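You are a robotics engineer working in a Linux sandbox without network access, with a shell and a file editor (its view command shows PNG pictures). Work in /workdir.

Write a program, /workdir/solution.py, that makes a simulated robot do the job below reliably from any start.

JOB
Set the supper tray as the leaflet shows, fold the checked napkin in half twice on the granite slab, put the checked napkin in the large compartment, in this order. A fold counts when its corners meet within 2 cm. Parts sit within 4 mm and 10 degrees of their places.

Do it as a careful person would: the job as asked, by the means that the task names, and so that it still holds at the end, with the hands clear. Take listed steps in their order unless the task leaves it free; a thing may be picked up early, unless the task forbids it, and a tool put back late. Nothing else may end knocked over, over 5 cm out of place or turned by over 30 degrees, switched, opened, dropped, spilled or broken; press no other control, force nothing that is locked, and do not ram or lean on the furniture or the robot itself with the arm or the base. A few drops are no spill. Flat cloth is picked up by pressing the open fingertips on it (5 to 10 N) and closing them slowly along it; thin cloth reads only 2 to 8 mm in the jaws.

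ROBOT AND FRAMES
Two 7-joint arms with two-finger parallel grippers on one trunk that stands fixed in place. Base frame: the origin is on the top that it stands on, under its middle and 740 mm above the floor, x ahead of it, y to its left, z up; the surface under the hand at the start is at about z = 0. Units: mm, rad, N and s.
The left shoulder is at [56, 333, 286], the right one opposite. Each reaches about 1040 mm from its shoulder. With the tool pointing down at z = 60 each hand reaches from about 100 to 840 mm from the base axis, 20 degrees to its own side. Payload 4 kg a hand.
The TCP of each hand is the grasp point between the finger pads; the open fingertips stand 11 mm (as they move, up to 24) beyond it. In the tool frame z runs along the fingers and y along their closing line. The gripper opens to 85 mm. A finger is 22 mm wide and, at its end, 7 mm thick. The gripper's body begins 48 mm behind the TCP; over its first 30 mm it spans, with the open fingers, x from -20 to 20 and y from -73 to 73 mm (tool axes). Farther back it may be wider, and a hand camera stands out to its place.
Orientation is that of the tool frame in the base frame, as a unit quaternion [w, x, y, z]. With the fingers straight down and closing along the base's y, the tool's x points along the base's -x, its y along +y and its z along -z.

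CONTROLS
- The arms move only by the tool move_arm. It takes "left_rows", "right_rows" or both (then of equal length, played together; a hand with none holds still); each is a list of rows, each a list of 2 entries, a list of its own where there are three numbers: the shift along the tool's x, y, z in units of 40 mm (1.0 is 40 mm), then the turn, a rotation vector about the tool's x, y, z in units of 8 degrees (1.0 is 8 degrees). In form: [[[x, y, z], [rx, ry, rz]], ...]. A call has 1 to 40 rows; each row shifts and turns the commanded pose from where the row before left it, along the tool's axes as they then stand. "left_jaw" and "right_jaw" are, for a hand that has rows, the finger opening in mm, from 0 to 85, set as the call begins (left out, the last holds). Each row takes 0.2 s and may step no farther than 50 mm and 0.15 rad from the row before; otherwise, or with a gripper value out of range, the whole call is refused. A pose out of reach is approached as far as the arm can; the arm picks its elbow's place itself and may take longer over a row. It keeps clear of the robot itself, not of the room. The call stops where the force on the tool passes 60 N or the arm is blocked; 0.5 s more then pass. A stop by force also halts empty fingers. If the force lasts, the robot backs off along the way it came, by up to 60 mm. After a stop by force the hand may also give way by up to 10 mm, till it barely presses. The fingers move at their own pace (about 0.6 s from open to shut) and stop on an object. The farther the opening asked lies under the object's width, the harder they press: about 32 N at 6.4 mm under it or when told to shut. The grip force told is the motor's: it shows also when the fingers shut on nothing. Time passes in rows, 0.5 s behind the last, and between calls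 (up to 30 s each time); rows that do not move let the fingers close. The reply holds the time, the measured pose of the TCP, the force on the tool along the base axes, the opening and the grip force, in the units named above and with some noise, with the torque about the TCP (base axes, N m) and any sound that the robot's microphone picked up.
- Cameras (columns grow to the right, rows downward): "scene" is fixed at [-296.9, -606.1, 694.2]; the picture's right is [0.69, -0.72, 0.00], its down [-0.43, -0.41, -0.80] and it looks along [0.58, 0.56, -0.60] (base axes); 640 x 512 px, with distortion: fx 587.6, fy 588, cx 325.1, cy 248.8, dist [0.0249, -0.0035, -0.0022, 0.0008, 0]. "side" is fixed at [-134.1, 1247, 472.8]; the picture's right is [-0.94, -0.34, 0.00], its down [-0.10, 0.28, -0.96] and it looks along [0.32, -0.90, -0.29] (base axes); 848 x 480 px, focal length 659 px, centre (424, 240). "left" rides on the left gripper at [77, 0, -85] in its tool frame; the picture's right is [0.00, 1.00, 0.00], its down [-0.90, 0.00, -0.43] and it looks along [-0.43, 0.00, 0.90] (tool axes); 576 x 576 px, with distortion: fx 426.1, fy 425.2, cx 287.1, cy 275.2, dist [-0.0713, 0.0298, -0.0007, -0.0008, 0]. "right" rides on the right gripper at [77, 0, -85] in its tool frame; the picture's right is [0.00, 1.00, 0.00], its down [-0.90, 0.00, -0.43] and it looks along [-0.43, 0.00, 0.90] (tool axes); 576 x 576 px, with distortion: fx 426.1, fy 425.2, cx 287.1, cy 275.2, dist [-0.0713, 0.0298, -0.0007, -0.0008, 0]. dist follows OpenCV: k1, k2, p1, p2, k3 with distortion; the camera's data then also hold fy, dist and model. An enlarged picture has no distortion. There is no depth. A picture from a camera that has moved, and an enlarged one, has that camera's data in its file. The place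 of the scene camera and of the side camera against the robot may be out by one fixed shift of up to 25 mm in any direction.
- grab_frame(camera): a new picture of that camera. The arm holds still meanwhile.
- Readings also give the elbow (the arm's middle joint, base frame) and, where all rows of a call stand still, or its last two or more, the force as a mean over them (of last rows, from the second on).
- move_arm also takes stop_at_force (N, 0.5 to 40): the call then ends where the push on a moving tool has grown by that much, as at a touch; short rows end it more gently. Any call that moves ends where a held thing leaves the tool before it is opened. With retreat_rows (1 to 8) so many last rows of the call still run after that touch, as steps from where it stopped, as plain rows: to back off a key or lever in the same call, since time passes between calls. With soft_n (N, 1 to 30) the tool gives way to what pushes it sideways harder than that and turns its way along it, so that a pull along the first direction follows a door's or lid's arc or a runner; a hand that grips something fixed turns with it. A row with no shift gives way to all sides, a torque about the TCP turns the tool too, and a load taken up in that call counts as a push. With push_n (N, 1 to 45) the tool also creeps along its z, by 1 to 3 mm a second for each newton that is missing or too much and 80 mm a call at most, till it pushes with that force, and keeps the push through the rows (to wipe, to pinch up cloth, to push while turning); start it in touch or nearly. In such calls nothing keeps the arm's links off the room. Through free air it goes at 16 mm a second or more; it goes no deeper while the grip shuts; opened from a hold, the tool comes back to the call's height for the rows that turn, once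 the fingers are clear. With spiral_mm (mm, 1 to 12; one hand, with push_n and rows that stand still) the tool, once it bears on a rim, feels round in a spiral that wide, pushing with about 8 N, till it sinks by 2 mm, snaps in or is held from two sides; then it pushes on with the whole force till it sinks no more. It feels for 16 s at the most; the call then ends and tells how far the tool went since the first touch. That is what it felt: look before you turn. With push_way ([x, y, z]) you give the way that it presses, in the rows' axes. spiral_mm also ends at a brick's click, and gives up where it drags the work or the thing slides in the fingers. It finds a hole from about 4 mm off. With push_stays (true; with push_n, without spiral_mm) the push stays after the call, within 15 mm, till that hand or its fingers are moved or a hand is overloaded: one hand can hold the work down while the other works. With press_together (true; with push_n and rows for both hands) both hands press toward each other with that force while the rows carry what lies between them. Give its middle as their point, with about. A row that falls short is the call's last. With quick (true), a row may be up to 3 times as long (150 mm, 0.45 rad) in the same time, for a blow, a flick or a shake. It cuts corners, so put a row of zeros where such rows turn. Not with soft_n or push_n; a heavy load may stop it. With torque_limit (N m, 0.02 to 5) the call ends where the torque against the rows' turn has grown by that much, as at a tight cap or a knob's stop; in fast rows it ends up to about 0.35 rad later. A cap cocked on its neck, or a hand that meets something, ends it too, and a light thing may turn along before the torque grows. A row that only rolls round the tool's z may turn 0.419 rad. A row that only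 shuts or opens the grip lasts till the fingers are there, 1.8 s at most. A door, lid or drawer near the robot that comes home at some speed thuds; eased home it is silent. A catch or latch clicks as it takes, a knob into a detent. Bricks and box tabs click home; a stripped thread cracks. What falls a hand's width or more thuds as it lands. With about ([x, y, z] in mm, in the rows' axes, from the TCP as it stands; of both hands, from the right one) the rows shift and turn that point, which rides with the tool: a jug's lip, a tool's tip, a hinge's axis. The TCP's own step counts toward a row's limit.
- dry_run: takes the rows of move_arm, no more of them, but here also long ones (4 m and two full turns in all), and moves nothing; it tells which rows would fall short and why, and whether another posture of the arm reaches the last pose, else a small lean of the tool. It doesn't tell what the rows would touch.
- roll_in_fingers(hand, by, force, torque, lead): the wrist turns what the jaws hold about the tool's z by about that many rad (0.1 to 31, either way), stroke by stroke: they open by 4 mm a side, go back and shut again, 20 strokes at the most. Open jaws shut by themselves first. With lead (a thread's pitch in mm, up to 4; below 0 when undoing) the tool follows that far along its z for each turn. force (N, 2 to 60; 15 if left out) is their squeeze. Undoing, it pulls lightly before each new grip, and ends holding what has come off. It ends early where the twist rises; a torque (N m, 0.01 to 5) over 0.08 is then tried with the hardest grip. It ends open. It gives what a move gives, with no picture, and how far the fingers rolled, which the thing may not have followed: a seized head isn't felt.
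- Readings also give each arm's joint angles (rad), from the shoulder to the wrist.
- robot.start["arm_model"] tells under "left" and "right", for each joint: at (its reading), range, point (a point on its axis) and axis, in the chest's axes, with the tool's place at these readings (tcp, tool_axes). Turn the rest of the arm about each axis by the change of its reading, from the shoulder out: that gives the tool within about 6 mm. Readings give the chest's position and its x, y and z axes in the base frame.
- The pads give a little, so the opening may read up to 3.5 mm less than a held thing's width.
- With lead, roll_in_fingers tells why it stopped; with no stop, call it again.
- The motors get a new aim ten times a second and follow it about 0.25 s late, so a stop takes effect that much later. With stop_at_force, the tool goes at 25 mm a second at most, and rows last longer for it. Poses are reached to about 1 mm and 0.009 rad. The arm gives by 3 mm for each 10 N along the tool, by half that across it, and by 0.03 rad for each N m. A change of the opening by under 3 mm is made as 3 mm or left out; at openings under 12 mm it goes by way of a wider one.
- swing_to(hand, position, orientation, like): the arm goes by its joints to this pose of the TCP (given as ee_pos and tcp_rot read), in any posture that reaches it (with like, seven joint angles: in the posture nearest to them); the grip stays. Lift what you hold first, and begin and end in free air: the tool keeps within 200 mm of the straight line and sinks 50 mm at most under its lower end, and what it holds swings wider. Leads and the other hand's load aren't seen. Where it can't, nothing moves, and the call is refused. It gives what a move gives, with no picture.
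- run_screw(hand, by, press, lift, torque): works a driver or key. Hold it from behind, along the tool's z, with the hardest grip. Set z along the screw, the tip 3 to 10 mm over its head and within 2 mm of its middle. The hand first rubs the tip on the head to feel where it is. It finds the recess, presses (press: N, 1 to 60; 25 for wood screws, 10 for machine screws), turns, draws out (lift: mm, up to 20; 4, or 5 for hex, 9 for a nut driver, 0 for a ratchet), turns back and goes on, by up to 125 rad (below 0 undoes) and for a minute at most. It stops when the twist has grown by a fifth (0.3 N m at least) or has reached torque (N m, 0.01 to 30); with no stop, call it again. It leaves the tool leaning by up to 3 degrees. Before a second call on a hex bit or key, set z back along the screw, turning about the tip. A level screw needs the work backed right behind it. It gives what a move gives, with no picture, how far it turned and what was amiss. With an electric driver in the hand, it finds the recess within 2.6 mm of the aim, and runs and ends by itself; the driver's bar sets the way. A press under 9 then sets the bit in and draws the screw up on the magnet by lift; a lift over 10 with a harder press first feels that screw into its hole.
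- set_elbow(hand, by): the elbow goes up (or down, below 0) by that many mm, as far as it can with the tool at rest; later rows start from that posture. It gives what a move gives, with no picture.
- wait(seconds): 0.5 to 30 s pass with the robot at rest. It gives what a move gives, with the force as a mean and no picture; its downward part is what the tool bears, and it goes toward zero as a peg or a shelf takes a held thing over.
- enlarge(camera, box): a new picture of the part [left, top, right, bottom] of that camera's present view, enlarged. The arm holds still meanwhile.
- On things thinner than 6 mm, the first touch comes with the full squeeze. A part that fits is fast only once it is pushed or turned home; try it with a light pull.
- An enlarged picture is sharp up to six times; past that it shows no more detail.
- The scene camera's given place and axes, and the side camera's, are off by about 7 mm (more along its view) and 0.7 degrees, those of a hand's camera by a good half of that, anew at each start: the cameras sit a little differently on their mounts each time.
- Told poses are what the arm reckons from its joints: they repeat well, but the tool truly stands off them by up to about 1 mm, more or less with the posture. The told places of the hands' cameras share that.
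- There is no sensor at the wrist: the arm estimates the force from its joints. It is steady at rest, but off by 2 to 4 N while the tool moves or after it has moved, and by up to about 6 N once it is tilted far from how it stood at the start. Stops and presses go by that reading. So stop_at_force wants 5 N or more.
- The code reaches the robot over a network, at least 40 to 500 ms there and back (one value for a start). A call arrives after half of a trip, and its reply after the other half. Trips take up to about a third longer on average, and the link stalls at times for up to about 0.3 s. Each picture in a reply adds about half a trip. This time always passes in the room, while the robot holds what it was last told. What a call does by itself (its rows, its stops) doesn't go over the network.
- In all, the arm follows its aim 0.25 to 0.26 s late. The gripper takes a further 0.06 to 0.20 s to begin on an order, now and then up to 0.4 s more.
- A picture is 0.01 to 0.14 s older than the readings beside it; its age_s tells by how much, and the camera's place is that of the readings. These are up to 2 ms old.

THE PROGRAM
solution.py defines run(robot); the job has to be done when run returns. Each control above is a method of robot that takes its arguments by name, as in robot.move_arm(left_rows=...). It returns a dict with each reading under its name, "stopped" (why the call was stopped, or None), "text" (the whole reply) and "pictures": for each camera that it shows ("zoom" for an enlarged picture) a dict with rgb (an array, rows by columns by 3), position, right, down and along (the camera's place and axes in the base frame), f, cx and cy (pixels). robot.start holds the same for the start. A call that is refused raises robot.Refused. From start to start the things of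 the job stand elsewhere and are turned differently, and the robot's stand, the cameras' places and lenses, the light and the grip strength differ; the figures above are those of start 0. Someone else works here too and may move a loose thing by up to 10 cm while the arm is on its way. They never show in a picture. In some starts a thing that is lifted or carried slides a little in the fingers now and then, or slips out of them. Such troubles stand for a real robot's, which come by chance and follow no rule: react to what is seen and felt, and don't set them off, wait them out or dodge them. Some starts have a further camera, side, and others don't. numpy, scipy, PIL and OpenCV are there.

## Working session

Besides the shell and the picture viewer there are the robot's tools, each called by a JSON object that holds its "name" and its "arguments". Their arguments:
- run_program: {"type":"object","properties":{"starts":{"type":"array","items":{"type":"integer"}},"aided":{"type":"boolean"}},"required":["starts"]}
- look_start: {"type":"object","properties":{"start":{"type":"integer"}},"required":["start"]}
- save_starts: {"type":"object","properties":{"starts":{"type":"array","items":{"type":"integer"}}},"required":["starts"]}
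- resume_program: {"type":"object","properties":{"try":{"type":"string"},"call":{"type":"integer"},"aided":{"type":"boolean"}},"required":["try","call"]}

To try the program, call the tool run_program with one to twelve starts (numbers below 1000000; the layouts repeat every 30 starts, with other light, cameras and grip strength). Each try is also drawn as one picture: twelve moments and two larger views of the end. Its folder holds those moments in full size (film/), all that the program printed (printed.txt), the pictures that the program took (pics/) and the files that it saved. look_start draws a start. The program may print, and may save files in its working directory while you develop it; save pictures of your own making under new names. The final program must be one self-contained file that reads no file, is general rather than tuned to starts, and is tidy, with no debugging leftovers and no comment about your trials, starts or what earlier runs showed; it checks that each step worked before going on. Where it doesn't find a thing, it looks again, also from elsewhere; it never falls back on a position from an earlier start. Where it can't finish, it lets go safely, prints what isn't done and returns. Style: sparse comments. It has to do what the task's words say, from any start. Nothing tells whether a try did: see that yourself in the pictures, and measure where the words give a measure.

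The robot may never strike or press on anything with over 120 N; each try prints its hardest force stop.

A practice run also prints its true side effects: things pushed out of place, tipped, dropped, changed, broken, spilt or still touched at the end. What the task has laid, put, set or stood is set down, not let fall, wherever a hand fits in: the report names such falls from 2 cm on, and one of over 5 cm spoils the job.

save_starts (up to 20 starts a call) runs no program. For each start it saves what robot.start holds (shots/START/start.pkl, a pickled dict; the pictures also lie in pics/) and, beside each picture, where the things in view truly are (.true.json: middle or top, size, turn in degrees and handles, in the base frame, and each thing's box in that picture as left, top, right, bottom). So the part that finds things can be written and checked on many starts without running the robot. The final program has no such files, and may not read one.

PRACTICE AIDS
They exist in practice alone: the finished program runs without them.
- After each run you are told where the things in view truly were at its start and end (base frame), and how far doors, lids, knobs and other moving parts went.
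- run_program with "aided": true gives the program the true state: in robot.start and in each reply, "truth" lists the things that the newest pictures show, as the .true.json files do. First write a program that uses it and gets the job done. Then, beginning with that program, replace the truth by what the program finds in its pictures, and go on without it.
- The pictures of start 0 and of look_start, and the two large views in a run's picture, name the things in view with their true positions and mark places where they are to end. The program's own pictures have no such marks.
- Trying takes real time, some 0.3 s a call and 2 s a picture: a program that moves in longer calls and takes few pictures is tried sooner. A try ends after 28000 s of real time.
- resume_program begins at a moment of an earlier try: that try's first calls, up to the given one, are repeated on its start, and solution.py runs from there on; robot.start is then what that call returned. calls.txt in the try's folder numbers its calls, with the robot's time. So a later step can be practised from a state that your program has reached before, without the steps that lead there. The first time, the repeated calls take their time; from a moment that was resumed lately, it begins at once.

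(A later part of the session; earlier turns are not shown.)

{"name": "run_program", "arguments": {"starts": [8280,8312,8347,8383,8400,8432,8461,8493,8543,8551,8581,8611], "aided": true}}

```text
start 8280: the program crashed; ended at 27 s after 10 calls; force stops 0; side effects: none; picture: runs/037_start8280/film.png
truly, at the start (base frame, mm): soup cup middle [277.0, 378.0, 34.0], turned -109.0 degrees; soup cup cover middle [344.0, 318.0, 17.0], turned -93.0 degrees; salt pot middle [447.0, 454.0, 27.0], turned 125.0 degrees; pepper pot middle [530.0, 531.0, 27.0], turned -140.0 degrees; relish dish middle [460.0, 334.0, 16.0], turned -91.0 degrees; beech soup spoon middle [193.0, 418.0, 7.0], turned -59.0 degrees; checked napkin middle [371.0, -241.0, 8.0], its own corners [[209.0, -69.0, 9.0], [202.0, -392.0, 9.0], [525.0, -406.0, 9.0], [532.0, -82.0, 9.0]], 100% lying open; granite slab top [371.0, -240.0, 8.0], turned -91.0 degrees; large compartment top [301.0, 161.0, 6.0], turned -91.0 degrees; leaflet middle [646.0, 176.0, 133.0], turned -91.0 degrees; supper tray middle [357.0, 130.0, 9.0], turned -91.0 degrees; empanada middle [422.0, 624.0, 23.0], turned -88.0 degrees; empanada middle [340.0, 626.0, 23.0], turned -97.0 degrees; walnut board middle [340.0, 626.0, 6.0], turned -91.0 degrees
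truly, at the end (base frame, mm): soup cup middle [277.0, 378.0, 34.0], turned -109.0 degrees; soup cup cover middle [344.0, 318.0, 17.0], turned -93.0 degrees; salt pot middle [447.0, 454.0, 27.0], turned 125.0 degrees; pepper pot middle [530.0, 531.0, 27.0], turned -140.0 degrees; relish dish middle [460.0, 334.0, 16.0], turned -91.0 degrees; beech soup spoon middle [193.0, 418.0, 7.0], turned -59.0 degrees; checked napkin middle [371.0, -241.0, 8.0], its own corners [[209.0, -69.0, 9.0], [202.0, -392.0, 9.0], [525.0, -406.0, 9.0], [532.0, -82.0, 9.0]], 100% lying open; granite slab top [371.0, -240.0, 8.0], turned -91.0 degrees; large compartment top [301.0, 161.0, 6.0], turned -91.0 degrees
Traceback (most recent call last):
  File "solution.py", line 1813, in run
    v = V[(start_no()//30) % 12]; TUNE.update(v); log('LOC variant', v); whole(robot, 1 if 'ahead' in v else 3)
                                                                         ~~~~~^^^^^^^^^^^^^^^^^^^^^^^^^^^^^^^^^
  File "solution.py", line 1796, in whole
    N.first_fold(); N.note('one', [])
    ~~~~~~~~~~~~^^
  File "solution.py", line 1501, in first_fold
    self.survey(hand)
    ~~~~~~~~~~~^^^^^^
  File "solution.py", line 1426, in survey
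    self.rims = [see_rim(self.view, centre - 195 * inward, inward, 32) for inward in ways]
                 ~~~~~~~^^^^^^^^^^^^^^^^^^^^^^^^^^^^^^^^^^^^^^^^^^^^^^
  File "solution.py", line 748, in see_rim
    red, yellow = hues(view.sample(band, view.balanced(0.8)) + 1e-3)
                                         ~~~~~~~~~~~~~^^^^^
  File "solution.py", line 506, in balanced
    return self.colours(blur) / self.hand.wood
           ~~~~~~~~~~~~~~~~~~~^~~~~~~~~~~~~~~~
TypeError: unsupported operand type(s) for /: 'float' and 'NoneType'

start 8312: the program crashed; ended at 23 s after 9 calls; force stops 0; side effects: none; picture: runs/037_start8312/film.png
truly, at the start (base frame, mm): soup cup middle [270.0, 428.0, 34.0], turned -118.0 degrees; soup cup cover middle [388.0, 401.0, 17.0], turned -88.0 degrees; salt pot middle [488.0, 572.0, 27.0], turned 119.0 degrees; pepper pot middle [584.0, 579.0, 27.0], turned -162.0 degrees; relish dish middle [500.0, 486.0, 16.0], turned -52.0 degrees; beech soup spoon middle [170.0, 454.0, 7.0], turned -52.0 degrees; checked napkin middle [371.0, -170.0, 8.0], its own corners [[209.0, 2.0, 9.0], [202.0, -322.0, 9.0], [525.0, -335.0, 9.0], [532.0, -12.0, 9.0]], 100% lying open; granite slab top [371.0, -169.0, 8.0], turned -91.0 degrees; large compartment top [301.0, 232.0, 6.0], turned -91.0 degrees; empanada middle [422.0, 695.0, 23.0], turned -88.0 degrees; empanada middle [340.0, 696.0, 23.0], turned -97.0 degrees; supper tray middle [357.0, 201.0, 9.0], turned -91.0 degrees; walnut board middle [340.0, 696.0, 6.0], turned -91.0 degrees; empanada middle [258.0, 698.0, 23.0], turned -86.0 degrees; leaflet middle [646.0, 247.0, 133.0], turned -91.0 degrees; white pizza box inner wall middle [352.0, 834.0, 2.0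], turned to 0.0 degrees (shut 90.0, open 0.0)
truly, at the end (base frame, mm): soup cup middle [270.0, 428.0, 34.0], turned -118.0 degrees; soup cup cover middle [388.0, 401.0, 17.0], turned -88.0 degrees; salt pot middle [488.0, 572.0, 27.0], turned 119.0 degrees; pepper pot middle [584.0, 579.0, 27.0], turned -162.0 degrees; relish dish middle [500.0, 486.0, 16.0], turned -52.0 degrees; beech soup spoon middle [170.0, 454.0, 7.0], turned -52.0 degrees; checked napkin middle [371.0, -170.0, 8.0], its own corners [[209.0, 2.0, 9.0], [202.0, -322.0, 9.0], [525.0, -335.0, 9.0], [532.0, -12.0, 9.0]], 100% lying open; granite slab top [371.0, -169.0, 8.0], turned -91.0 degrees; large compartment top [301.0, 232.0, 6.0], turned -91.0 degrees; empanada middle [258.0, 698.0, 23.0], turned -86.0 degrees
truly, parts that move: white pizza box inner wall turns from 90 (shut) to 0 (open) degrees: 0 at the start, 0 to 0 on the way, 0 at the end
Traceback (most recent call last):
  File "solution.py", line 1813, in run
    v = V[(start_no()//30) % 12]; TUNE.update(v); log('LOC variant', v); whole(robot, 1 if 'ahead' in v else 3)
                                                                         ~~~~~^^^^^^^^^^^^^^^^^^^^^^^^^^^^^^^^^
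  File "solution.py", line 1796, in whole
    N.first_fold(); N.note('one', [])
    ~~~~~~~~~~~~^^
  File "solution.py", line 1501, in first_fold
    self.survey(hand)
    ~~~~~~~~~~~^^^^^^
  File "solution.py", line 1426, in survey
    self.rims = [see_rim(self.view, centre - 195 * inward, inward, 32) for inward in ways]
                 ~~~~~~~^^^^^^^^^^^^^^^^^^^^^^^^^^^^^^^^^^^^^^^^^^^^^^
  File "solution.py", line 748, in see_rim
    red, yellow = hues(view.sample(band, view.balanced(0.8)) + 1e-3)
                                         ~~~~~~~~~~~~~^^^^^
  File "solution.py", line 506, in balanced
    return self.colours(blur) / self.hand.wood
           ~~~~~~~~~~~~~~~~~~~^~~~~~~~~~~~~~~~
TypeError: unsupported operand type(s) for /: 'float' and 'NoneType'

start 8347: the program crashed; ended at 22 s after 9 calls; force stops 0; side effects: none; picture: runs/037_start8347/film.png
truly, at the start (base frame, mm): soup cup middle [195.0, 393.0, 34.0], turned -91.0 degrees; soup cup cover middle [359.0, 448.0, 17.0], turned -61.0 degrees; salt pot middle [471.0, 526.0, 27.0], turned -104.0 degrees; pepper pot middle [545.0, 609.0, 27.0], turned -119.0 degrees; relish dish middle [511.0, 457.0, 16.0], turned -95.0 degrees; beech soup spoon middle [264.0, 553.0, 7.0], turned -97.0 degrees; checked napkin middle [407.0, -135.0, 8.0], its own corners [[244.0, 37.0, 9.0], [237.0, -286.0, 9.0], [560.0, -300.0, 9.0], [567.0, 24.0, 9.0]], 100% lying open; granite slab top [406.0, -134.0, 8.0], turned -91.0 degrees; large compartment top [336.0, 267.0, 6.0], turned -91.0 degrees; supper tray middle [392.0, 236.0, 9.0], turned -91.0 degrees; leaflet middle [682.0, 282.0, 133.0], turned -91.0 degrees; empanada middle [457.0, 730.0, 23.0], turned -88.0 degrees; empanada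 middle [375.0, 732.0, 23.0], turned -97.0 degrees; walnut board middle [375.0, 732.0, 6.0], turned -91.0 degrees; empanada middle [293.0, 733.0, 23.0], turned -86.0 degrees
truly, at the end (base frame, mm): soup cup middle [195.0, 393.0, 34.0], turned -91.0 degrees; soup cup cover middle [359.0, 448.0, 17.0], turned -61.0 degrees; salt pot middle [471.0, 526.0, 27.0], turned -104.0 degrees; pepper pot middle [545.0, 609.0, 27.0], turned -119.0 degrees; relish dish middle [511.0, 457.0, 16.0], turned -95.0 degrees; beech soup spoon middle [264.0, 553.0, 7.0], turned -97.0 degrees; checked napkin middle [407.0, -135.0, 8.0], its own corners [[244.0, 37.0, 9.0], [237.0, -286.0, 9.0], [560.0, -300.0, 9.0], [567.0, 24.0, 9.0]], 100% lying open; granite slab top [406.0, -134.0, 8.0], turned -91.0 degrees; large compartment top [336.0, 267.0, 6.0], turned -91.0 degrees
Traceback (most recent call last):
  File "solution.py", line 1813, in run
    v = V[(start_no()//30) % 12]; TUNE.update(v); log('LOC variant', v); whole(robot, 1 if 'ahead' in v else 3)
                                                                         ~~~~~^^^^^^^^^^^^^^^^^^^^^^^^^^^^^^^^^
  File "solution.py", line 1796, in whole
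    N.first_fold(); N.note('one', [])
    ~~~~~~~~~~~~^^
  File "solution.py", line 1501, in first_fold
    self.survey(hand)
    ~~~~~~~~~~~^^^^^^
  File "solution.py", line 1426, in survey
    self.rims = [see_rim(self.view, centre - 195 * inward, inward, 32) for inward in ways]
                 ~~~~~~~^^^^^^^^^^^^^^^^^^^^^^^^^^^^^^^^^^^^^^^^^^^^^^
  File "solution.py", line 748, in see_rim
    red, yellow = hues(view.sample(band, view.balanced(0.8)) + 1e-3)
                                         ~~~~~~~~~~~~~^^^^^
  File "solution.py", line 506, in balanced
    return self.colours(blur) / self.hand.wood
           ~~~~~~~~~~~~~~~~~~~^~~~~~~~~~~~~~~~
TypeError: unsupported operand type(s) for /: 'float' and 'NoneType'

start 8383: the program crashed; ended at 28 s after 10 calls; force stops 0; side effects: none; picture: runs/037_start8383/film.png
truly, at the start (base frame, mm): soup cup middle [270.0, 349.0, 34.0], turned -82.0 degrees; soup cup cover middle [416.0, 380.0, 17.0], turned -92.0 degrees; salt pot middle [472.0, 497.0, 27.0], turned 49.0 degrees; pepper pot middle [510.0, 434.0, 27.0], turned -59.0 degrees; relish dish middle [536.0, 542.0, 16.0], turned -54.0 degrees; beech soup spoon middle [328.0, 483.0, 7.0], turned -88.0 degrees; checked napkin middle [407.0, -205.0, 8.0], its own corners [[244.0, -33.0, 9.0], [237.0, -357.0, 9.0], [560.0, -370.0, 9.0], [567.0, -47.0, 9.0]], 100% lying open; granite slab top [406.0, -205.0, 8.0], turned -91.0 degrees; large compartment top [336.0, 197.0, 6.0], turned -91.0 degrees; supper tray middle [392.0, 166.0, 9.0], turned -91.0 degrees; leaflet middle [682.0, 233.0, 133.0], turned -91.0 degrees
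truly, at the end (base frame, mm): soup cup middle [270.0, 349.0, 34.0], turned -82.0 degrees; soup cup cover middle [416.0, 380.0, 17.0], turned -92.0 degrees; salt pot middle [472.0, 497.0, 27.0], turned 49.0 degrees; pepper pot middle [510.0, 434.0, 27.0], turned -59.0 degrees; relish dish middle [536.0, 542.0, 16.0], turned -54.0 degrees; beech soup spoon middle [328.0, 483.0, 7.0], turned -88.0 degrees; checked napkin middle [407.0, -205.0, 8.0], its own corners [[244.0, -33.0, 9.0], [237.0, -357.0, 9.0], [560.0, -370.0, 9.0], [567.0, -47.0, 9.0]], 100% lying open; granite slab top [406.0, -205.0, 8.0], turned -91.0 degrees; large compartment top [336.0, 197.0, 6.0], turned -91.0 degrees
Traceback (most recent call last):
  File "solution.py", line 1813, in run
    v = V[(start_no()//30) % 12]; TUNE.update(v); log('LOC variant', v); whole(robot, 1 if 'ahead' in v else 3)
                                                                         ~~~~~^^^^^^^^^^^^^^^^^^^^^^^^^^^^^^^^^
  File "solution.py", line 1796, in whole
    N.first_fold(); N.note('one', [])
    ~~~~~~~~~~~~^^
  File "solution.py", line 1501, in first_fold
    self.survey(hand)
    ~~~~~~~~~~~^^^^^^
  File "solution.py", line 1426, in survey
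    self.rims = [see_rim(self.view, centre - 195 * inward, inward, 32) for inward in ways]
                 ~~~~~~~^^^^^^^^^^^^^^^^^^^^^^^^^^^^^^^^^^^^^^^^^^^^^^
  File "solution.py", line 748, in see_rim
    red, yellow = hues(view.sample(band, view.balanced(0.8)) + 1e-3)
                                         ~~~~~~~~~~~~~^^^^^
  File "solution.py", line 506, in balanced
    return self.colours(blur) / self.hand.wood
           ~~~~~~~~~~~~~~~~~~~^~~~~~~~~~~~~~~~
TypeError: unsupported operand type(s) for /: 'float' and 'NoneType'

start 8400: the program crashed; ended at 27 s after 10 calls; force stops 0; side effects: none; picture: runs/037_start8400/film.png
truly, at the start (base frame, mm): soup cup middle [277.0, 378.0, 34.0], turned -109.0 degrees; soup cup cover middle [344.0, 318.0, 17.0], turned -93.0 degrees; salt pot middle [447.0, 454.0, 27.0], turned 125.0 degrees; pepper pot middle [530.0, 531.0, 27.0], turned -140.0 degrees; relish dish middle [460.0, 334.0, 16.0], turned -91.0 degrees; beech soup spoon middle [193.0, 418.0, 7.0], turned -59.0 degrees; checked napkin middle [371.0, -241.0, 8.0], its own corners [[209.0, -69.0, 9.0], [202.0, -392.0, 9.0], [525.0, -406.0, 9.0], [532.0, -82.0, 9.0]], 100% lying open; granite slab top [371.0, -240.0, 8.0], turned -91.0 degrees; large compartment top [301.0, 161.0, 6.0], turned -91.0 degrees; supper tray middle [357.0, 130.0, 9.0], turned -91.0 degrees; leaflet middle [646.0, 176.0, 133.0], turned -91.0 degrees
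truly, at the end (base frame, mm): soup cup middle [277.0, 378.0, 34.0], turned -109.0 degrees; soup cup cover middle [344.0, 318.0, 17.0], turned -93.0 degrees; salt pot middle [447.0, 454.0, 27.0], turned 125.0 degrees; pepper pot middle [530.0, 531.0, 27.0], turned -140.0 degrees; relish dish middle [460.0, 334.0, 16.0], turned -91.0 degrees; beech soup spoon middle [193.0, 418.0, 7.0], turned -59.0 degrees; checked napkin middle [371.0, -241.0, 8.0], its own corners [[209.0, -69.0, 9.0], [202.0, -392.0, 9.0], [525.0, -406.0, 9.0], [532.0, -82.0, 9.0]], 100% lying open; granite slab top [371.0, -240.0, 8.0], turned -91.0 degrees; large compartment top [301.0, 161.0, 6.0], turned -91.0 degrees
truly, parts that move: white pizza box left front ear turns from 90 (shut) to 0 (open) degrees: -0 at the start, -0 to -0 on the way, -0 at the end
Traceback (most recent call last):
  File "solution.py", line 1813, in run
    v = V[(start_no()//30) % 12]; TUNE.update(v); log('LOC variant', v); whole(robot, 1 if 'ahead' in v else 3)
                                                                         ~~~~~^^^^^^^^^^^^^^^^^^^^^^^^^^^^^^^^^
  File "solution.py", line 1796, in whole
    N.first_fold(); N.note('one', [])
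    ~~~~~~~~~~~~^^
  File "solution.py", line 1501, in first_fold
    self.survey(hand)
    ~~~~~~~~~~~^^^^^^
  File "solution.py", line 1426, in survey
    self.rims = [see_rim(self.view, centre - 195 * inward, inward, 32) for inward in ways]
                 ~~~~~~~^^^^^^^^^^^^^^^^^^^^^^^^^^^^^^^^^^^^^^^^^^^^^^
  File "solution.py", line 748, in see_rim
    red, yellow = hues(view.sample(band, view.balanced(0.8)) + 1e-3)
                                         ~~~~~~~~~~~~~^^^^^
  File "solution.py", line 506, in balanced
    return self.colours(blur) / self.hand.wood
           ~~~~~~~~~~~~~~~~~~~^~~~~~~~~~~~~~~~
TypeError: unsupported operand type(s) for /: 'float' and 'NoneType'

start 8432: the program crashed; ended at 22 s after 9 calls; force stops 0; side effects: none; picture: runs/037_start8432/film.png
truly, at the start (base frame, mm): soup cup middle [270.0, 428.0, 34.0], turned -118.0 degrees; soup cup cover middle [388.0, 401.0, 17.0], turned -88.0 degrees; salt pot middle [488.0, 572.0, 27.0], turned 119.0 degrees; pepper pot middle [584.0, 579.0, 27.0], turned -162.0 degrees; relish dish middle [500.0, 486.0, 16.0], turned -52.0 degrees; beech soup spoon middle [170.0, 454.0, 7.0], turned -52.0 degrees; checked napkin middle [371.0, -170.0, 8.0], its own corners [[209.0, 2.0, 9.0], [202.0, -322.0, 9.0], [525.0, -335.0, 9.0], [532.0, -12.0, 9.0]], 100% lying open; granite slab top [371.0, -169.0, 8.0], turned -91.0 degrees; large compartment top [301.0, 232.0, 6.0], turned -91.0 degrees; supper tray middle [357.0, 201.0, 9.0], turned -91.0 degrees; empanada middle [422.0, 695.0, 23.0], turned -88.0 degrees; empanada middle [340.0, 696.0, 23.0], turned -97.0 degrees; walnut board middle [340.0, 696.0, 6.0], turned -91.0 degrees; empanada middle [258.0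, 698.0, 23.0], turned -86.0 degrees; leaflet middle [646.0, 247.0, 133.0], turned -91.0 degrees; white pizza box inner wall middle [352.0, 834.0, 2.0], turned to 0.0 degrees (shut 90.0, open 0.0)
truly, at the end (base frame, mm): soup cup middle [270.0, 428.0, 34.0], turned -118.0 degrees; soup cup cover middle [388.0, 401.0, 17.0], turned -88.0 degrees; salt pot middle [488.0, 572.0, 27.0], turned 119.0 degrees; pepper pot middle [584.0, 579.0, 27.0], turned -162.0 degrees; relish dish middle [500.0, 486.0, 16.0], turned -52.0 degrees; beech soup spoon middle [170.0, 454.0, 7.0], turned -52.0 degrees; checked napkin middle [371.0, -170.0, 8.0], its own corners [[209.0, 2.0, 9.0], [202.0, -322.0, 9.0], [525.0, -335.0, 9.0], [532.0, -12.0, 9.0]], 100% lying open; granite slab top [371.0, -169.0, 8.0], turned -91.0 degrees; large compartment top [301.0, 232.0, 6.0], turned -91.0 degrees; empanada middle [258.0, 698.0, 23.0], turned -86.0 degrees
truly, parts that move: white pizza box inner wall turns from 90 (shut) to 0 (open) degrees: 0 at the start, 0 to 0 on the way, 0 at the end
Traceback (most recent call last):
  File "solution.py", line 1813, in run
    v = V[(start_no()//30) % 12]; TUNE.update(v); log('LOC variant', v); whole(robot, 1 if 'ahead' in v else 3)
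                                                                         ~~~~~^^^^^^^^^^^^^^^^^^^^^^^^^^^^^^^^^
  File "solution.py", line 1796, in whole
    N.first_fold(); N.note('one', [])
    ~~~~~~~~~~~~^^
  File "solution.py", line 1501, in first_fold
    self.survey(hand)
    ~~~~~~~~~~~^^^^^^
  File "solution.py", line 1426, in survey
    self.rims = [see_rim(self.view, centre - 195 * inward, inward, 32) for inward in ways]
                 ~~~~~~~^^^^^^^^^^^^^^^^^^^^^^^^^^^^^^^^^^^^^^^^^^^^^^
  File "solution.py", line 748, in see_rim
    red, yellow = hues(view.sample(band, view.balanced(0.8)) + 1e-3)
                                         ~~~~~~~~~~~~~^^^^^
  File "solution.py", line 506, in balanced
    return self.colours(blur) / self.hand.wood
           ~~~~~~~~~~~~~~~~~~~^~~~~~~~~~~~~~~~
TypeError: unsupported operand type(s) for /: 'float' and 'NoneType'

start 8461: the program crashed; ended at 28 s after 10 calls; force stops 0; side effects: none; picture: runs/037_start8461/film.png
truly, at the start (base frame, mm): soup cup middle [119.0, -215.0, 34.0], turned -61.0 degrees; soup cup cover middle [304.0, -238.0, 17.0], turned -103.0 degrees; salt pot middle [503.0, -54.0, 27.0], turned 155.0 degrees; pepper pot middle [505.0, -152.0, 27.0], turned -71.0 degrees; relish dish middle [434.0, -202.0, 16.0], turned -82.0 degrees; beech soup spoon middle [233.0, -122.0, 7.0], turned -121.0 degrees; checked napkin middle [371.0, -806.0, 8.0], its own corners [[209.0, -634.0, 9.0], [202.0, -958.0, 9.0], [525.0, -972.0, 9.0], [532.0, -648.0, 9.0]], 100% lying open; granite slab top [371.0, -806.0, 8.0], turned -91.0 degrees; large compartment top [301.0, -404.0, 6.0], turned -91.0 degrees; empanada middle [340.0, 60.0, 23.0], turned -97.0 degrees; empanada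 middle [422.0, 59.0, 23.0], turned -88.0 degrees; leaflet middle [646.0, -390.0, 133.0], turned -91.0 degrees; walnut board middle [340.0, 60.0, 6.0], turned -91.0 degrees; empanada middle [258.0, 61.0, 23.0], turned -86.0 degrees; supper tray middle [357.0, -435.0, 9.0], turned -91.0 degrees; white pizza box inner wall middle [352.0, 198.0, 2.0], turned to 0.0 degrees (shut 90.0, open 0.0)
truly, at the end (base frame, mm): soup cup middle [119.0, -215.0, 34.0], turned -61.0 degrees; soup cup cover middle [304.0, -238.0, 17.0], turned -103.0 degrees; salt pot middle [503.0, -54.0, 27.0], turned 155.0 degrees; pepper pot middle [505.0, -152.0, 27.0], turned -71.0 degrees; relish dish middle [434.0, -202.0, 16.0], turned -82.0 degrees; beech soup spoon middle [233.0, -122.0, 7.0], turned -121.0 degrees; checked napkin middle [371.0, -806.0, 8.0], its own corners [[209.0, -634.0, 9.0], [202.0, -958.0, 9.0], [525.0, -972.0, 9.0], [532.0, -648.0, 9.0]], 100% lying open; granite slab top [371.0, -806.0, 8.0], turned -91.0 degrees; large compartment top [301.0, -404.0, 6.0], turned -91.0 degrees
truly, parts that move: white pizza box inner wall turns from 90 (shut) to 0 (open) degrees: 0 at the start, 0 to 0 on the way, 0 at the end
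Traceback (most recent call last):
  File "solution.py", line 1813, in run
    v = V[(start_no()//30) % 12]; TUNE.update(v); log('LOC variant', v); whole(robot, 1 if 'ahead' in v else 3)
                                                                         ~~~~~^^^^^^^^^^^^^^^^^^^^^^^^^^^^^^^^^
  File "solution.py", line 1796, in whole
    N.first_fold(); N.note('one', [])
    ~~~~~~~~~~~~^^
  File "solution.py", line 1501, in first_fold
    self.survey(hand)
    ~~~~~~~~~~~^^^^^^
  File "solution.py", line 1426, in survey
    self.rims = [see_rim(self.view, centre - 195 * inward, inward, 32) for inward in ways]
                 ~~~~~~~^^^^^^^^^^^^^^^^^^^^^^^^^^^^^^^^^^^^^^^^^^^^^^
  File "solution.py", line 748, in see_rim
    red, yellow = hues(view.sample(band, view.balanced(0.8)) + 1e-3)
                                         ~~~~~~~~~~~~~^^^^^
  File "solution.py", line 506, in balanced
    return self.colours(blur) / self.hand.wood
           ~~~~~~~~~~~~~~~~~~~^~~~~~~~~~~~~~~~
TypeError: unsupported operand type(s) for /: 'float' and 'NoneType'

start 8493: the program crashed; ended at 30 s after 10 calls; force stops 0; side effects: none; picture: runs/037_start8493/film.png
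truly, at the start (base frame, mm): soup cup middle [98.0, -72.0, 34.0], turned -141.0 degrees; soup cup cover middle [260.0, -11.0, 17.0], turned -125.0 degrees; salt pot middle [429.0, 120.0, 27.0], turned 133.0 degrees; pepper pot middle [475.0, 150.0, 27.0], turned -144.0 degrees; relish dish middle [401.0, -43.0, 16.0], turned -117.0 degrees; beech soup spoon middle [228.0, 78.0, 7.0], turned -80.0 degrees; checked napkin middle [371.0, -594.0, 8.0], its own corners [[209.0, -422.0, 9.0], [202.0, -746.0, 9.0], [525.0, -759.0, 9.0], [532.0, -436.0, 9.0]], 100% lying open; granite slab top [371.0, -593.0, 8.0], turned -91.0 degrees; large compartment top [301.0, -192.0, 6.0], turned -91.0 degrees; supper tray middle [357.0, -223.0, 9.0], turned -91.0 degrees; leaflet middle [646.0, -178.0, 133.0], turned -91.0 degrees; empanada middle [422.0, 271.0, 23.0], turned -88.0 degrees; empanada middle [340.0, 272.0, 23.0], turned -97.0 degrees; walnut board middle [340.0, 272.0, 6.0], turned -91.0 degrees; empanada middle [258.0, 273.0, 23.0], turned -86.0 degrees
truly, at the end (base frame, mm): soup cup middle [98.0, -72.0, 34.0], turned -141.0 degrees; soup cup cover middle [260.0, -11.0, 17.0], turned -125.0 degrees; salt pot middle [429.0, 120.0, 27.0], turned 133.0 degrees; pepper pot middle [475.0, 150.0, 27.0], turned -144.0 degrees; relish dish middle [401.0, -43.0, 16.0], turned -117.0 degrees; beech soup spoon middle [228.0, 78.0, 7.0], turned -80.0 degrees; checked napkin middle [371.0, -594.0, 8.0], its own corners [[209.0, -422.0, 9.0], [202.0, -746.0, 9.0], [525.0, -759.0, 9.0], [532.0, -436.0, 9.0]], 100% lying open; granite slab top [371.0, -593.0, 8.0], turned -91.0 degrees; large compartment top [301.0, -192.0, 6.0], turned -91.0 degrees
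truly, parts that move: white pizza box inner wall turns from 90 (shut) to 0 (open) degrees: 0 at the start, 0 to 0 on the way, 0 at the end
Traceback (most recent call last):
  File "solution.py", line 1813, in run
    v = V[(start_no()//30) % 12]; TUNE.update(v); log('LOC variant', v); whole(robot, 1 if 'ahead' in v else 3)
                                                                         ~~~~~^^^^^^^^^^^^^^^^^^^^^^^^^^^^^^^^^
  File "solution.py", line 1796, in whole
    N.first_fold(); N.note('one', [])
    ~~~~~~~~~~~~^^
  File "solution.py", line 1501, in first_fold
    self.survey(hand)
    ~~~~~~~~~~~^^^^^^
  File "solution.py", line 1426, in survey
    self.rims = [see_rim(self.view, centre - 195 * inward, inward, 32) for inward in ways]
                 ~~~~~~~^^^^^^^^^^^^^^^^^^^^^^^^^^^^^^^^^^^^^^^^^^^^^^
  File "solution.py", line 748, in see_rim
    red, yellow = hues(view.sample(band, view.balanced(0.8)) + 1e-3)
                                         ~~~~~~~~~~~~~^^^^^
  File "solution.py", line 506, in balanced
    return self.colours(blur) / self.hand.wood
           ~~~~~~~~~~~~~~~~~~~^~~~~~~~~~~~~~~~
TypeError: unsupported operand type(s) for /: 'float' and 'NoneType'

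start 8543: the program crashed; ended at 35 s after 12 calls; force stops 0; side effects: none; picture: runs/037_start8543/film.png
truly, at the start (base frame, mm): soup cup middle [100.0, 68.0, 34.0], turned -82.0 degrees; soup cup cover middle [263.0, 34.0, 17.0], turned -61.0 degrees; salt pot middle [514.0, 137.0, 27.0], turned 87.0 degrees; pepper pot middle [450.0, 173.0, 27.0], turned 61.0 degrees; relish dish middle [419.0, 83.0, 16.0], turned -73.0 degrees; beech soup spoon middle [273.0, 144.0, 7.0], turned -67.0 degrees; checked napkin middle [371.0, -524.0, 8.0], its own corners [[209.0, -352.0, 9.0], [202.0, -675.0, 9.0], [525.0, -689.0, 9.0], [532.0, -365.0, 9.0]], 100% lying open; granite slab top [371.0, -523.0, 8.0], turned -91.0 degrees; large compartment top [301.0, -122.0, 6.0], turned -91.0 degrees; leaflet middle [646.0, -107.0, 133.0], turned -91.0 degrees; supper tray middle [357.0, -152.0, 9.0], turned -91.0 degrees
truly, at the end (base frame, mm): soup cup middle [100.0, 68.0, 34.0], turned -82.0 degrees; soup cup cover middle [263.0, 34.0, 17.0], turned -61.0 degrees; salt pot middle [514.0, 137.0, 27.0], turned 87.0 degrees; pepper pot middle [450.0, 173.0, 27.0], turned 61.0 degrees; relish dish middle [419.0, 83.0, 16.0], turned -73.0 degrees; beech soup spoon middle [273.0, 144.0, 7.0], turned -67.0 degrees; checked napkin middle [371.0, -524.0, 8.0], its own corners [[209.0, -352.0, 9.0], [202.0, -675.0, 9.0], [525.0, -689.0, 9.0], [532.0, -365.0, 9.0]], 100% lying open; granite slab top [371.0, -523.0, 8.0], turned -91.0 degrees; large compartment top [301.0, -122.0, 6.0], turned -91.0 degrees
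truly, parts that move: white pizza box left back ear turns from 90 (shut) to 0 (open) degrees: 0 at the start, 0 to 0 on the way, 0 at the end; white pizza box left side turns from 90 (shut) to 0 (open) degrees: 0 at the start, 0 to 0 on the way, 0 at the end; white pizza box back wall turns from 90 (shut) to 0 (open) degrees: -0 at the start, -0 to -0 on the way, -0 at the end; white pizza box left lid wing turns from 90 (shut) to 0 (open) degrees: 0 at the start, 0 to 0 on the way, 0 at the end; white pizza box lid turns from 90 (shut) to 0 (open) degrees: 0 at the start, 0 to 0 on the way, 0 at the end; white pizza box left front ear turns from 90 (shut) to 0 (open) degrees: -0 at the start, -0 to -0 on the way, -0 at the end
Traceback (most recent call last):
  File "solution.py", line 1813, in run
    v = V[(start_no()//30) % 12]; TUNE.update(v); log('LOC variant', v); whole(robot, 1 if 'ahead' in v else 3)
                                                                         ~~~~~^^^^^^^^^^^^^^^^^^^^^^^^^^^^^^^^^
  File "solution.py", line 1796, in whole
    N.first_fold(); N.note('one', [])
    ~~~~~~~~~~~~^^
  File "solution.py", line 1501, in first_fold
    self.survey(hand)
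    ~~~~~~~~~~~^^^^^^
  File "solution.py", line 1426, in survey
    self.rims = [see_rim(self.view, centre - 195 * inward, inward, 32) for inward in ways]
                 ~~~~~~~^^^^^^^^^^^^^^^^^^^^^^^^^^^^^^^^^^^^^^^^^^^^^^
  File "solution.py", line 748, in see_rim
    red, yellow = hues(view.sample(band, view.balanced(0.8)) + 1e-3)
                                         ~~~~~~~~~~~~~^^^^^
  File "solution.py", line 506, in balanced
    return self.colours(blur) / self.hand.wood
           ~~~~~~~~~~~~~~~~~~~^~~~~~~~~~~~~~~~
TypeError: unsupported operand type(s) for /: 'float' and 'NoneType'

start 8551: the program crashed; ended at 25 s after 10 calls; force stops 0; side effects: none; picture: runs/037_start8551/film.png
truly, at the start (base frame, mm): soup cup middle [119.0, -215.0, 34.0], turned -61.0 degrees; soup cup cover middle [304.0, -238.0, 17.0], turned -103.0 degrees; salt pot middle [503.0, -54.0, 27.0], turned 155.0 degrees; pepper pot middle [505.0, -152.0, 27.0], turned -71.0 degrees; relish dish middle [434.0, -202.0, 16.0], turned -82.0 degrees; beech soup spoon middle [233.0, -122.0, 7.0], turned -121.0 degrees; checked napkin middle [371.0, -806.0, 8.0], its own corners [[209.0, -634.0, 9.0], [202.0, -958.0, 9.0], [525.0, -972.0, 9.0], [532.0, -648.0, 9.0]], 100% lying open; granite slab top [371.0, -806.0, 8.0], turned -91.0 degrees; large compartment top [301.0, -404.0, 6.0], turned -91.0 degrees; leaflet middle [646.0, -390.0, 133.0], turned -91.0 degrees; supper tray middle [357.0, -435.0, 9.0], turned -91.0 degrees; empanada middle [340.0, 60.0, 23.0], turned -97.0 degrees; empanada middle [422.0, 59.0, 23.0], turned -88.0 degrees; walnut board middle [340.0, 60.0, 6.0], turned -91.0 degrees; empanada middle [258.0, 61.0, 23.0], turned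 -86.0 degrees; white pizza box inner wall middle [352.0, 198.0, 2.0], turned to 0.0 degrees (shut 90.0, open 0.0)
truly, at the end (base frame, mm): soup cup middle [119.0, -215.0, 34.0], turned -61.0 degrees; soup cup cover middle [304.0, -238.0, 17.0], turned -103.0 degrees; salt pot middle [503.0, -54.0, 27.0], turned 155.0 degrees; pepper pot middle [505.0, -152.0, 27.0], turned -71.0 degrees; relish dish middle [434.0, -202.0, 16.0], turned -82.0 degrees; beech soup spoon middle [233.0, -122.0, 7.0], turned -121.0 degrees; checked napkin middle [371.0, -806.0, 8.0], its own corners [[209.0, -634.0, 9.0], [202.0, -958.0, 9.0], [525.0, -972.0, 9.0], [532.0, -648.0, 9.0]], 100% lying open; granite slab top [371.0, -806.0, 8.0], turned -91.0 degrees; large compartment top [301.0, -404.0, 6.0], turned -91.0 degrees
truly, parts that move: white pizza box inner wall turns from 90 (shut) to 0 (open) degrees: 0 at the start, 0 to 0 on the way, 0 at the end
Traceback (most recent call last):
  File "solution.py", line 1813, in run
    v = V[(start_no()//30) % 12]; TUNE.update(v); log('LOC variant', v); whole(robot, 1 if 'ahead' in v else 3)
                                                                         ~~~~~^^^^^^^^^^^^^^^^^^^^^^^^^^^^^^^^^
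  File "solution.py", line 1796, in whole
    N.first_fold(); N.note('one', [])
    ~~~~~~~~~~~~^^
  File "solution.py", line 1501, in first_fold
    self.survey(hand)
    ~~~~~~~~~~~^^^^^^
  File "solution.py", line 1426, in survey
    self.rims = [see_rim(self.view, centre - 195 * inward, inward, 32) for inward in ways]
                 ~~~~~~~^^^^^^^^^^^^^^^^^^^^^^^^^^^^^^^^^^^^^^^^^^^^^^
  File "solution.py", line 748, in see_rim
    red, yellow = hues(view.sample(band, view.balanced(0.8)) + 1e-3)
                                         ~~~~~~~~~~~~~^^^^^
  File "solution.py", line 506, in balanced
    return self.colours(blur) / self.hand.wood
           ~~~~~~~~~~~~~~~~~~~^~~~~~~~~~~~~~~~
TypeError: unsupported operand type(s) for /: 'float' and 'NoneType'

start 8581: the program crashed; ended at 25 s after 10 calls; force stops 0; side effects: none; picture: runs/037_start8581/film.png
truly, at the start (base frame, mm): soup cup middle [119.0, -215.0, 34.0], turned -61.0 degrees; soup cup cover middle [304.0, -238.0, 17.0], turned -103.0 degrees; salt pot middle [503.0, -54.0, 27.0], turned 155.0 degrees; pepper pot middle [505.0, -152.0, 27.0], turned -71.0 degrees; relish dish middle [434.0, -202.0, 16.0], turned -82.0 degrees; beech soup spoon middle [233.0, -122.0, 7.0], turned -121.0 degrees; checked napkin middle [371.0, -806.0, 8.0], its own corners [[209.0, -634.0, 9.0], [202.0, -958.0, 9.0], [525.0, -972.0, 9.0], [532.0, -648.0, 9.0]], 100% lying open; granite slab top [371.0, -806.0, 8.0], turned -91.0 degrees; large compartment top [301.0, -404.0, 6.0], turned -91.0 degrees; empanada middle [340.0, 60.0, 23.0], turned -97.0 degrees; empanada middle [422.0, 59.0, 23.0], turned -88.0 degrees; walnut board middle [340.0, 60.0, 6.0], turned -91.0 degrees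; empanada middle [258.0, 61.0, 23.0], turned -86.0 degrees; leaflet middle [646.0, -390.0, 133.0], turned -91.0 degrees; white pizza box inner wall middle [352.0, 198.0, 2.0], turned to 0.0 degrees (shut 90.0, open 0.0); supper tray middle [357.0, -435.0, 9.0], turned -91.0 degrees
truly, at the end (base frame, mm): soup cup middle [119.0, -215.0, 34.0], turned -61.0 degrees; soup cup cover middle [304.0, -238.0, 17.0], turned -103.0 degrees; salt pot middle [503.0, -54.0, 27.0], turned 155.0 degrees; pepper pot middle [505.0, -152.0, 27.0], turned -71.0 degrees; relish dish middle [434.0, -202.0, 16.0], turned -82.0 degrees; beech soup spoon middle [233.0, -122.0, 7.0], turned -121.0 degrees; checked napkin middle [371.0, -806.0, 8.0], its own corners [[209.0, -634.0, 9.0], [202.0, -958.0, 9.0], [525.0, -972.0, 9.0], [532.0, -648.0, 9.0]], 100% lying open; granite slab top [371.0, -806.0, 8.0], turned -91.0 degrees; large compartment top [301.0, -404.0, 6.0], turned -91.0 degrees
truly, parts that move: white pizza box inner wall turns from 90 (shut) to 0 (open) degrees: 0 at the start, 0 to 0 on the way, 0 at the end
Traceback (most recent call last):
  File "solution.py", line 1813, in run
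    v = V[(start_no()//30) % 12]; TUNE.update(v); log('LOC variant', v); whole(robot, 1 if 'ahead' in v else 3)
                                                                         ~~~~~^^^^^^^^^^^^^^^^^^^^^^^^^^^^^^^^^
  File "solution.py", line 1796, in whole
    N.first_fold(); N.note('one', [])
    ~~~~~~~~~~~~^^
  File "solution.py", line 1501, in first_fold
    self.survey(hand)
    ~~~~~~~~~~~^^^^^^
  File "solution.py", line 1426, in survey
    self.rims = [see_rim(self.view, centre - 195 * inward, inward, 32) for inward in ways]
                 ~~~~~~~^^^^^^^^^^^^^^^^^^^^^^^^^^^^^^^^^^^^^^^^^^^^^^
  File "solution.py", line 748, in see_rim
    red, yellow = hues(view.sample(band, view.balanced(0.8)) + 1e-3)
                                         ~~~~~~~~~~~~~^^^^^
  File "solution.py", line 506, in balanced
    return self.colours(blur) / self.hand.wood
           ~~~~~~~~~~~~~~~~~~~^~~~~~~~~~~~~~~~
TypeError: unsupported operand type(s) for /: 'float' and 'NoneType'

start 8611: the program crashed; ended at 27 s after 10 calls; force stops 0; side effects: none; picture: runs/037_start8611/film.png
truly, at the start (base frame, mm): soup cup middle [119.0, -215.0, 34.0], turned -61.0 degrees; soup cup cover middle [304.0, -238.0, 17.0], turned -103.0 degrees; salt pot middle [503.0, -54.0, 27.0], turned 155.0 degrees; pepper pot middle [505.0, -152.0, 27.0], turned -71.0 degrees; relish dish middle [434.0, -202.0, 16.0], turned -82.0 degrees; beech soup spoon middle [233.0, -122.0, 7.0], turned -121.0 degrees; checked napkin middle [371.0, -806.0, 8.0], its own corners [[209.0, -634.0, 9.0], [202.0, -958.0, 9.0], [525.0, -972.0, 9.0], [532.0, -648.0, 9.0]], 100% lying open; granite slab top [371.0, -806.0, 8.0], turned -91.0 degrees; large compartment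 top [301.0, -404.0, 6.0], turned -91.0 degrees; empanada middle [422.0, 59.0, 23.0], turned -88.0 degrees; empanada middle [340.0, 60.0, 23.0], turned -97.0 degrees; walnut board middle [340.0, 60.0, 6.0], turned -91.0 degrees; empanada middle [258.0, 61.0, 23.0], turned -86.0 degrees; leaflet middle [646.0, -390.0, 133.0], turned -91.0 degrees; white pizza box inner wall middle [352.0, 198.0, 2.0], turned to 0.0 degrees (shut 90.0, open 0.0); supper tray middle [357.0, -435.0, 9.0], turned -91.0 degrees
truly, at the end (base frame, mm): soup cup middle [119.0, -215.0, 34.0], turned -61.0 degrees; soup cup cover middle [304.0, -238.0, 17.0], turned -103.0 degrees; salt pot middle [503.0, -54.0, 27.0], turned 155.0 degrees; pepper pot middle [505.0, -152.0, 27.0], turned -71.0 degrees; relish dish middle [434.0, -202.0, 16.0], turned -82.0 degrees; beech soup spoon middle [233.0, -122.0, 7.0], turned -121.0 degrees; checked napkin middle [371.0, -806.0, 8.0], its own corners [[209.0, -634.0, 9.0], [202.0, -958.0, 9.0], [525.0, -972.0, 9.0], [532.0, -648.0, 9.0]], 100% lying open; granite slab top [371.0, -806.0, 8.0], turned -91.0 degrees; large compartment top [301.0, -404.0, 6.0], turned -91.0 degrees
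truly, parts that move: white pizza box inner wall turns from 90 (shut) to 0 (open) degrees: 0 at the start, 0 to 0 on the way, 0 at the end
Traceback (most recent call last):
  File "solution.py", line 1813, in run
    v = V[(start_no()//30) % 12]; TUNE.update(v); log('LOC variant', v); whole(robot, 1 if 'ahead' in v else 3)
                                                                         ~~~~~^^^^^^^^^^^^^^^^^^^^^^^^^^^^^^^^^
  File "solution.py", line 1796, in whole
    N.first_fold(); N.note('one', [])
    ~~~~~~~~~~~~^^
  File "solution.py", line 1501, in first_fold
    self.survey(hand)
    ~~~~~~~~~~~^^^^^^
  File "solution.py", line 1426, in survey
    self.rims = [see_rim(self.view, centre - 195 * inward, inward, 32) for inward in ways]
                 ~~~~~~~^^^^^^^^^^^^^^^^^^^^^^^^^^^^^^^^^^^^^^^^^^^^^^
  File "solution.py", line 748, in see_rim
    red, yellow = hues(view.sample(band, view.balanced(0.8)) + 1e-3)
                                         ~~~~~~~~~~~~~^^^^^
  File "solution.py", line 506, in balanced
    return self.colours(blur) / self.hand.wood
           ~~~~~~~~~~~~~~~~~~~^~~~~~~~~~~~~~~~
TypeError: unsupported operand type(s) for /: 'float' and 'NoneType'
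```

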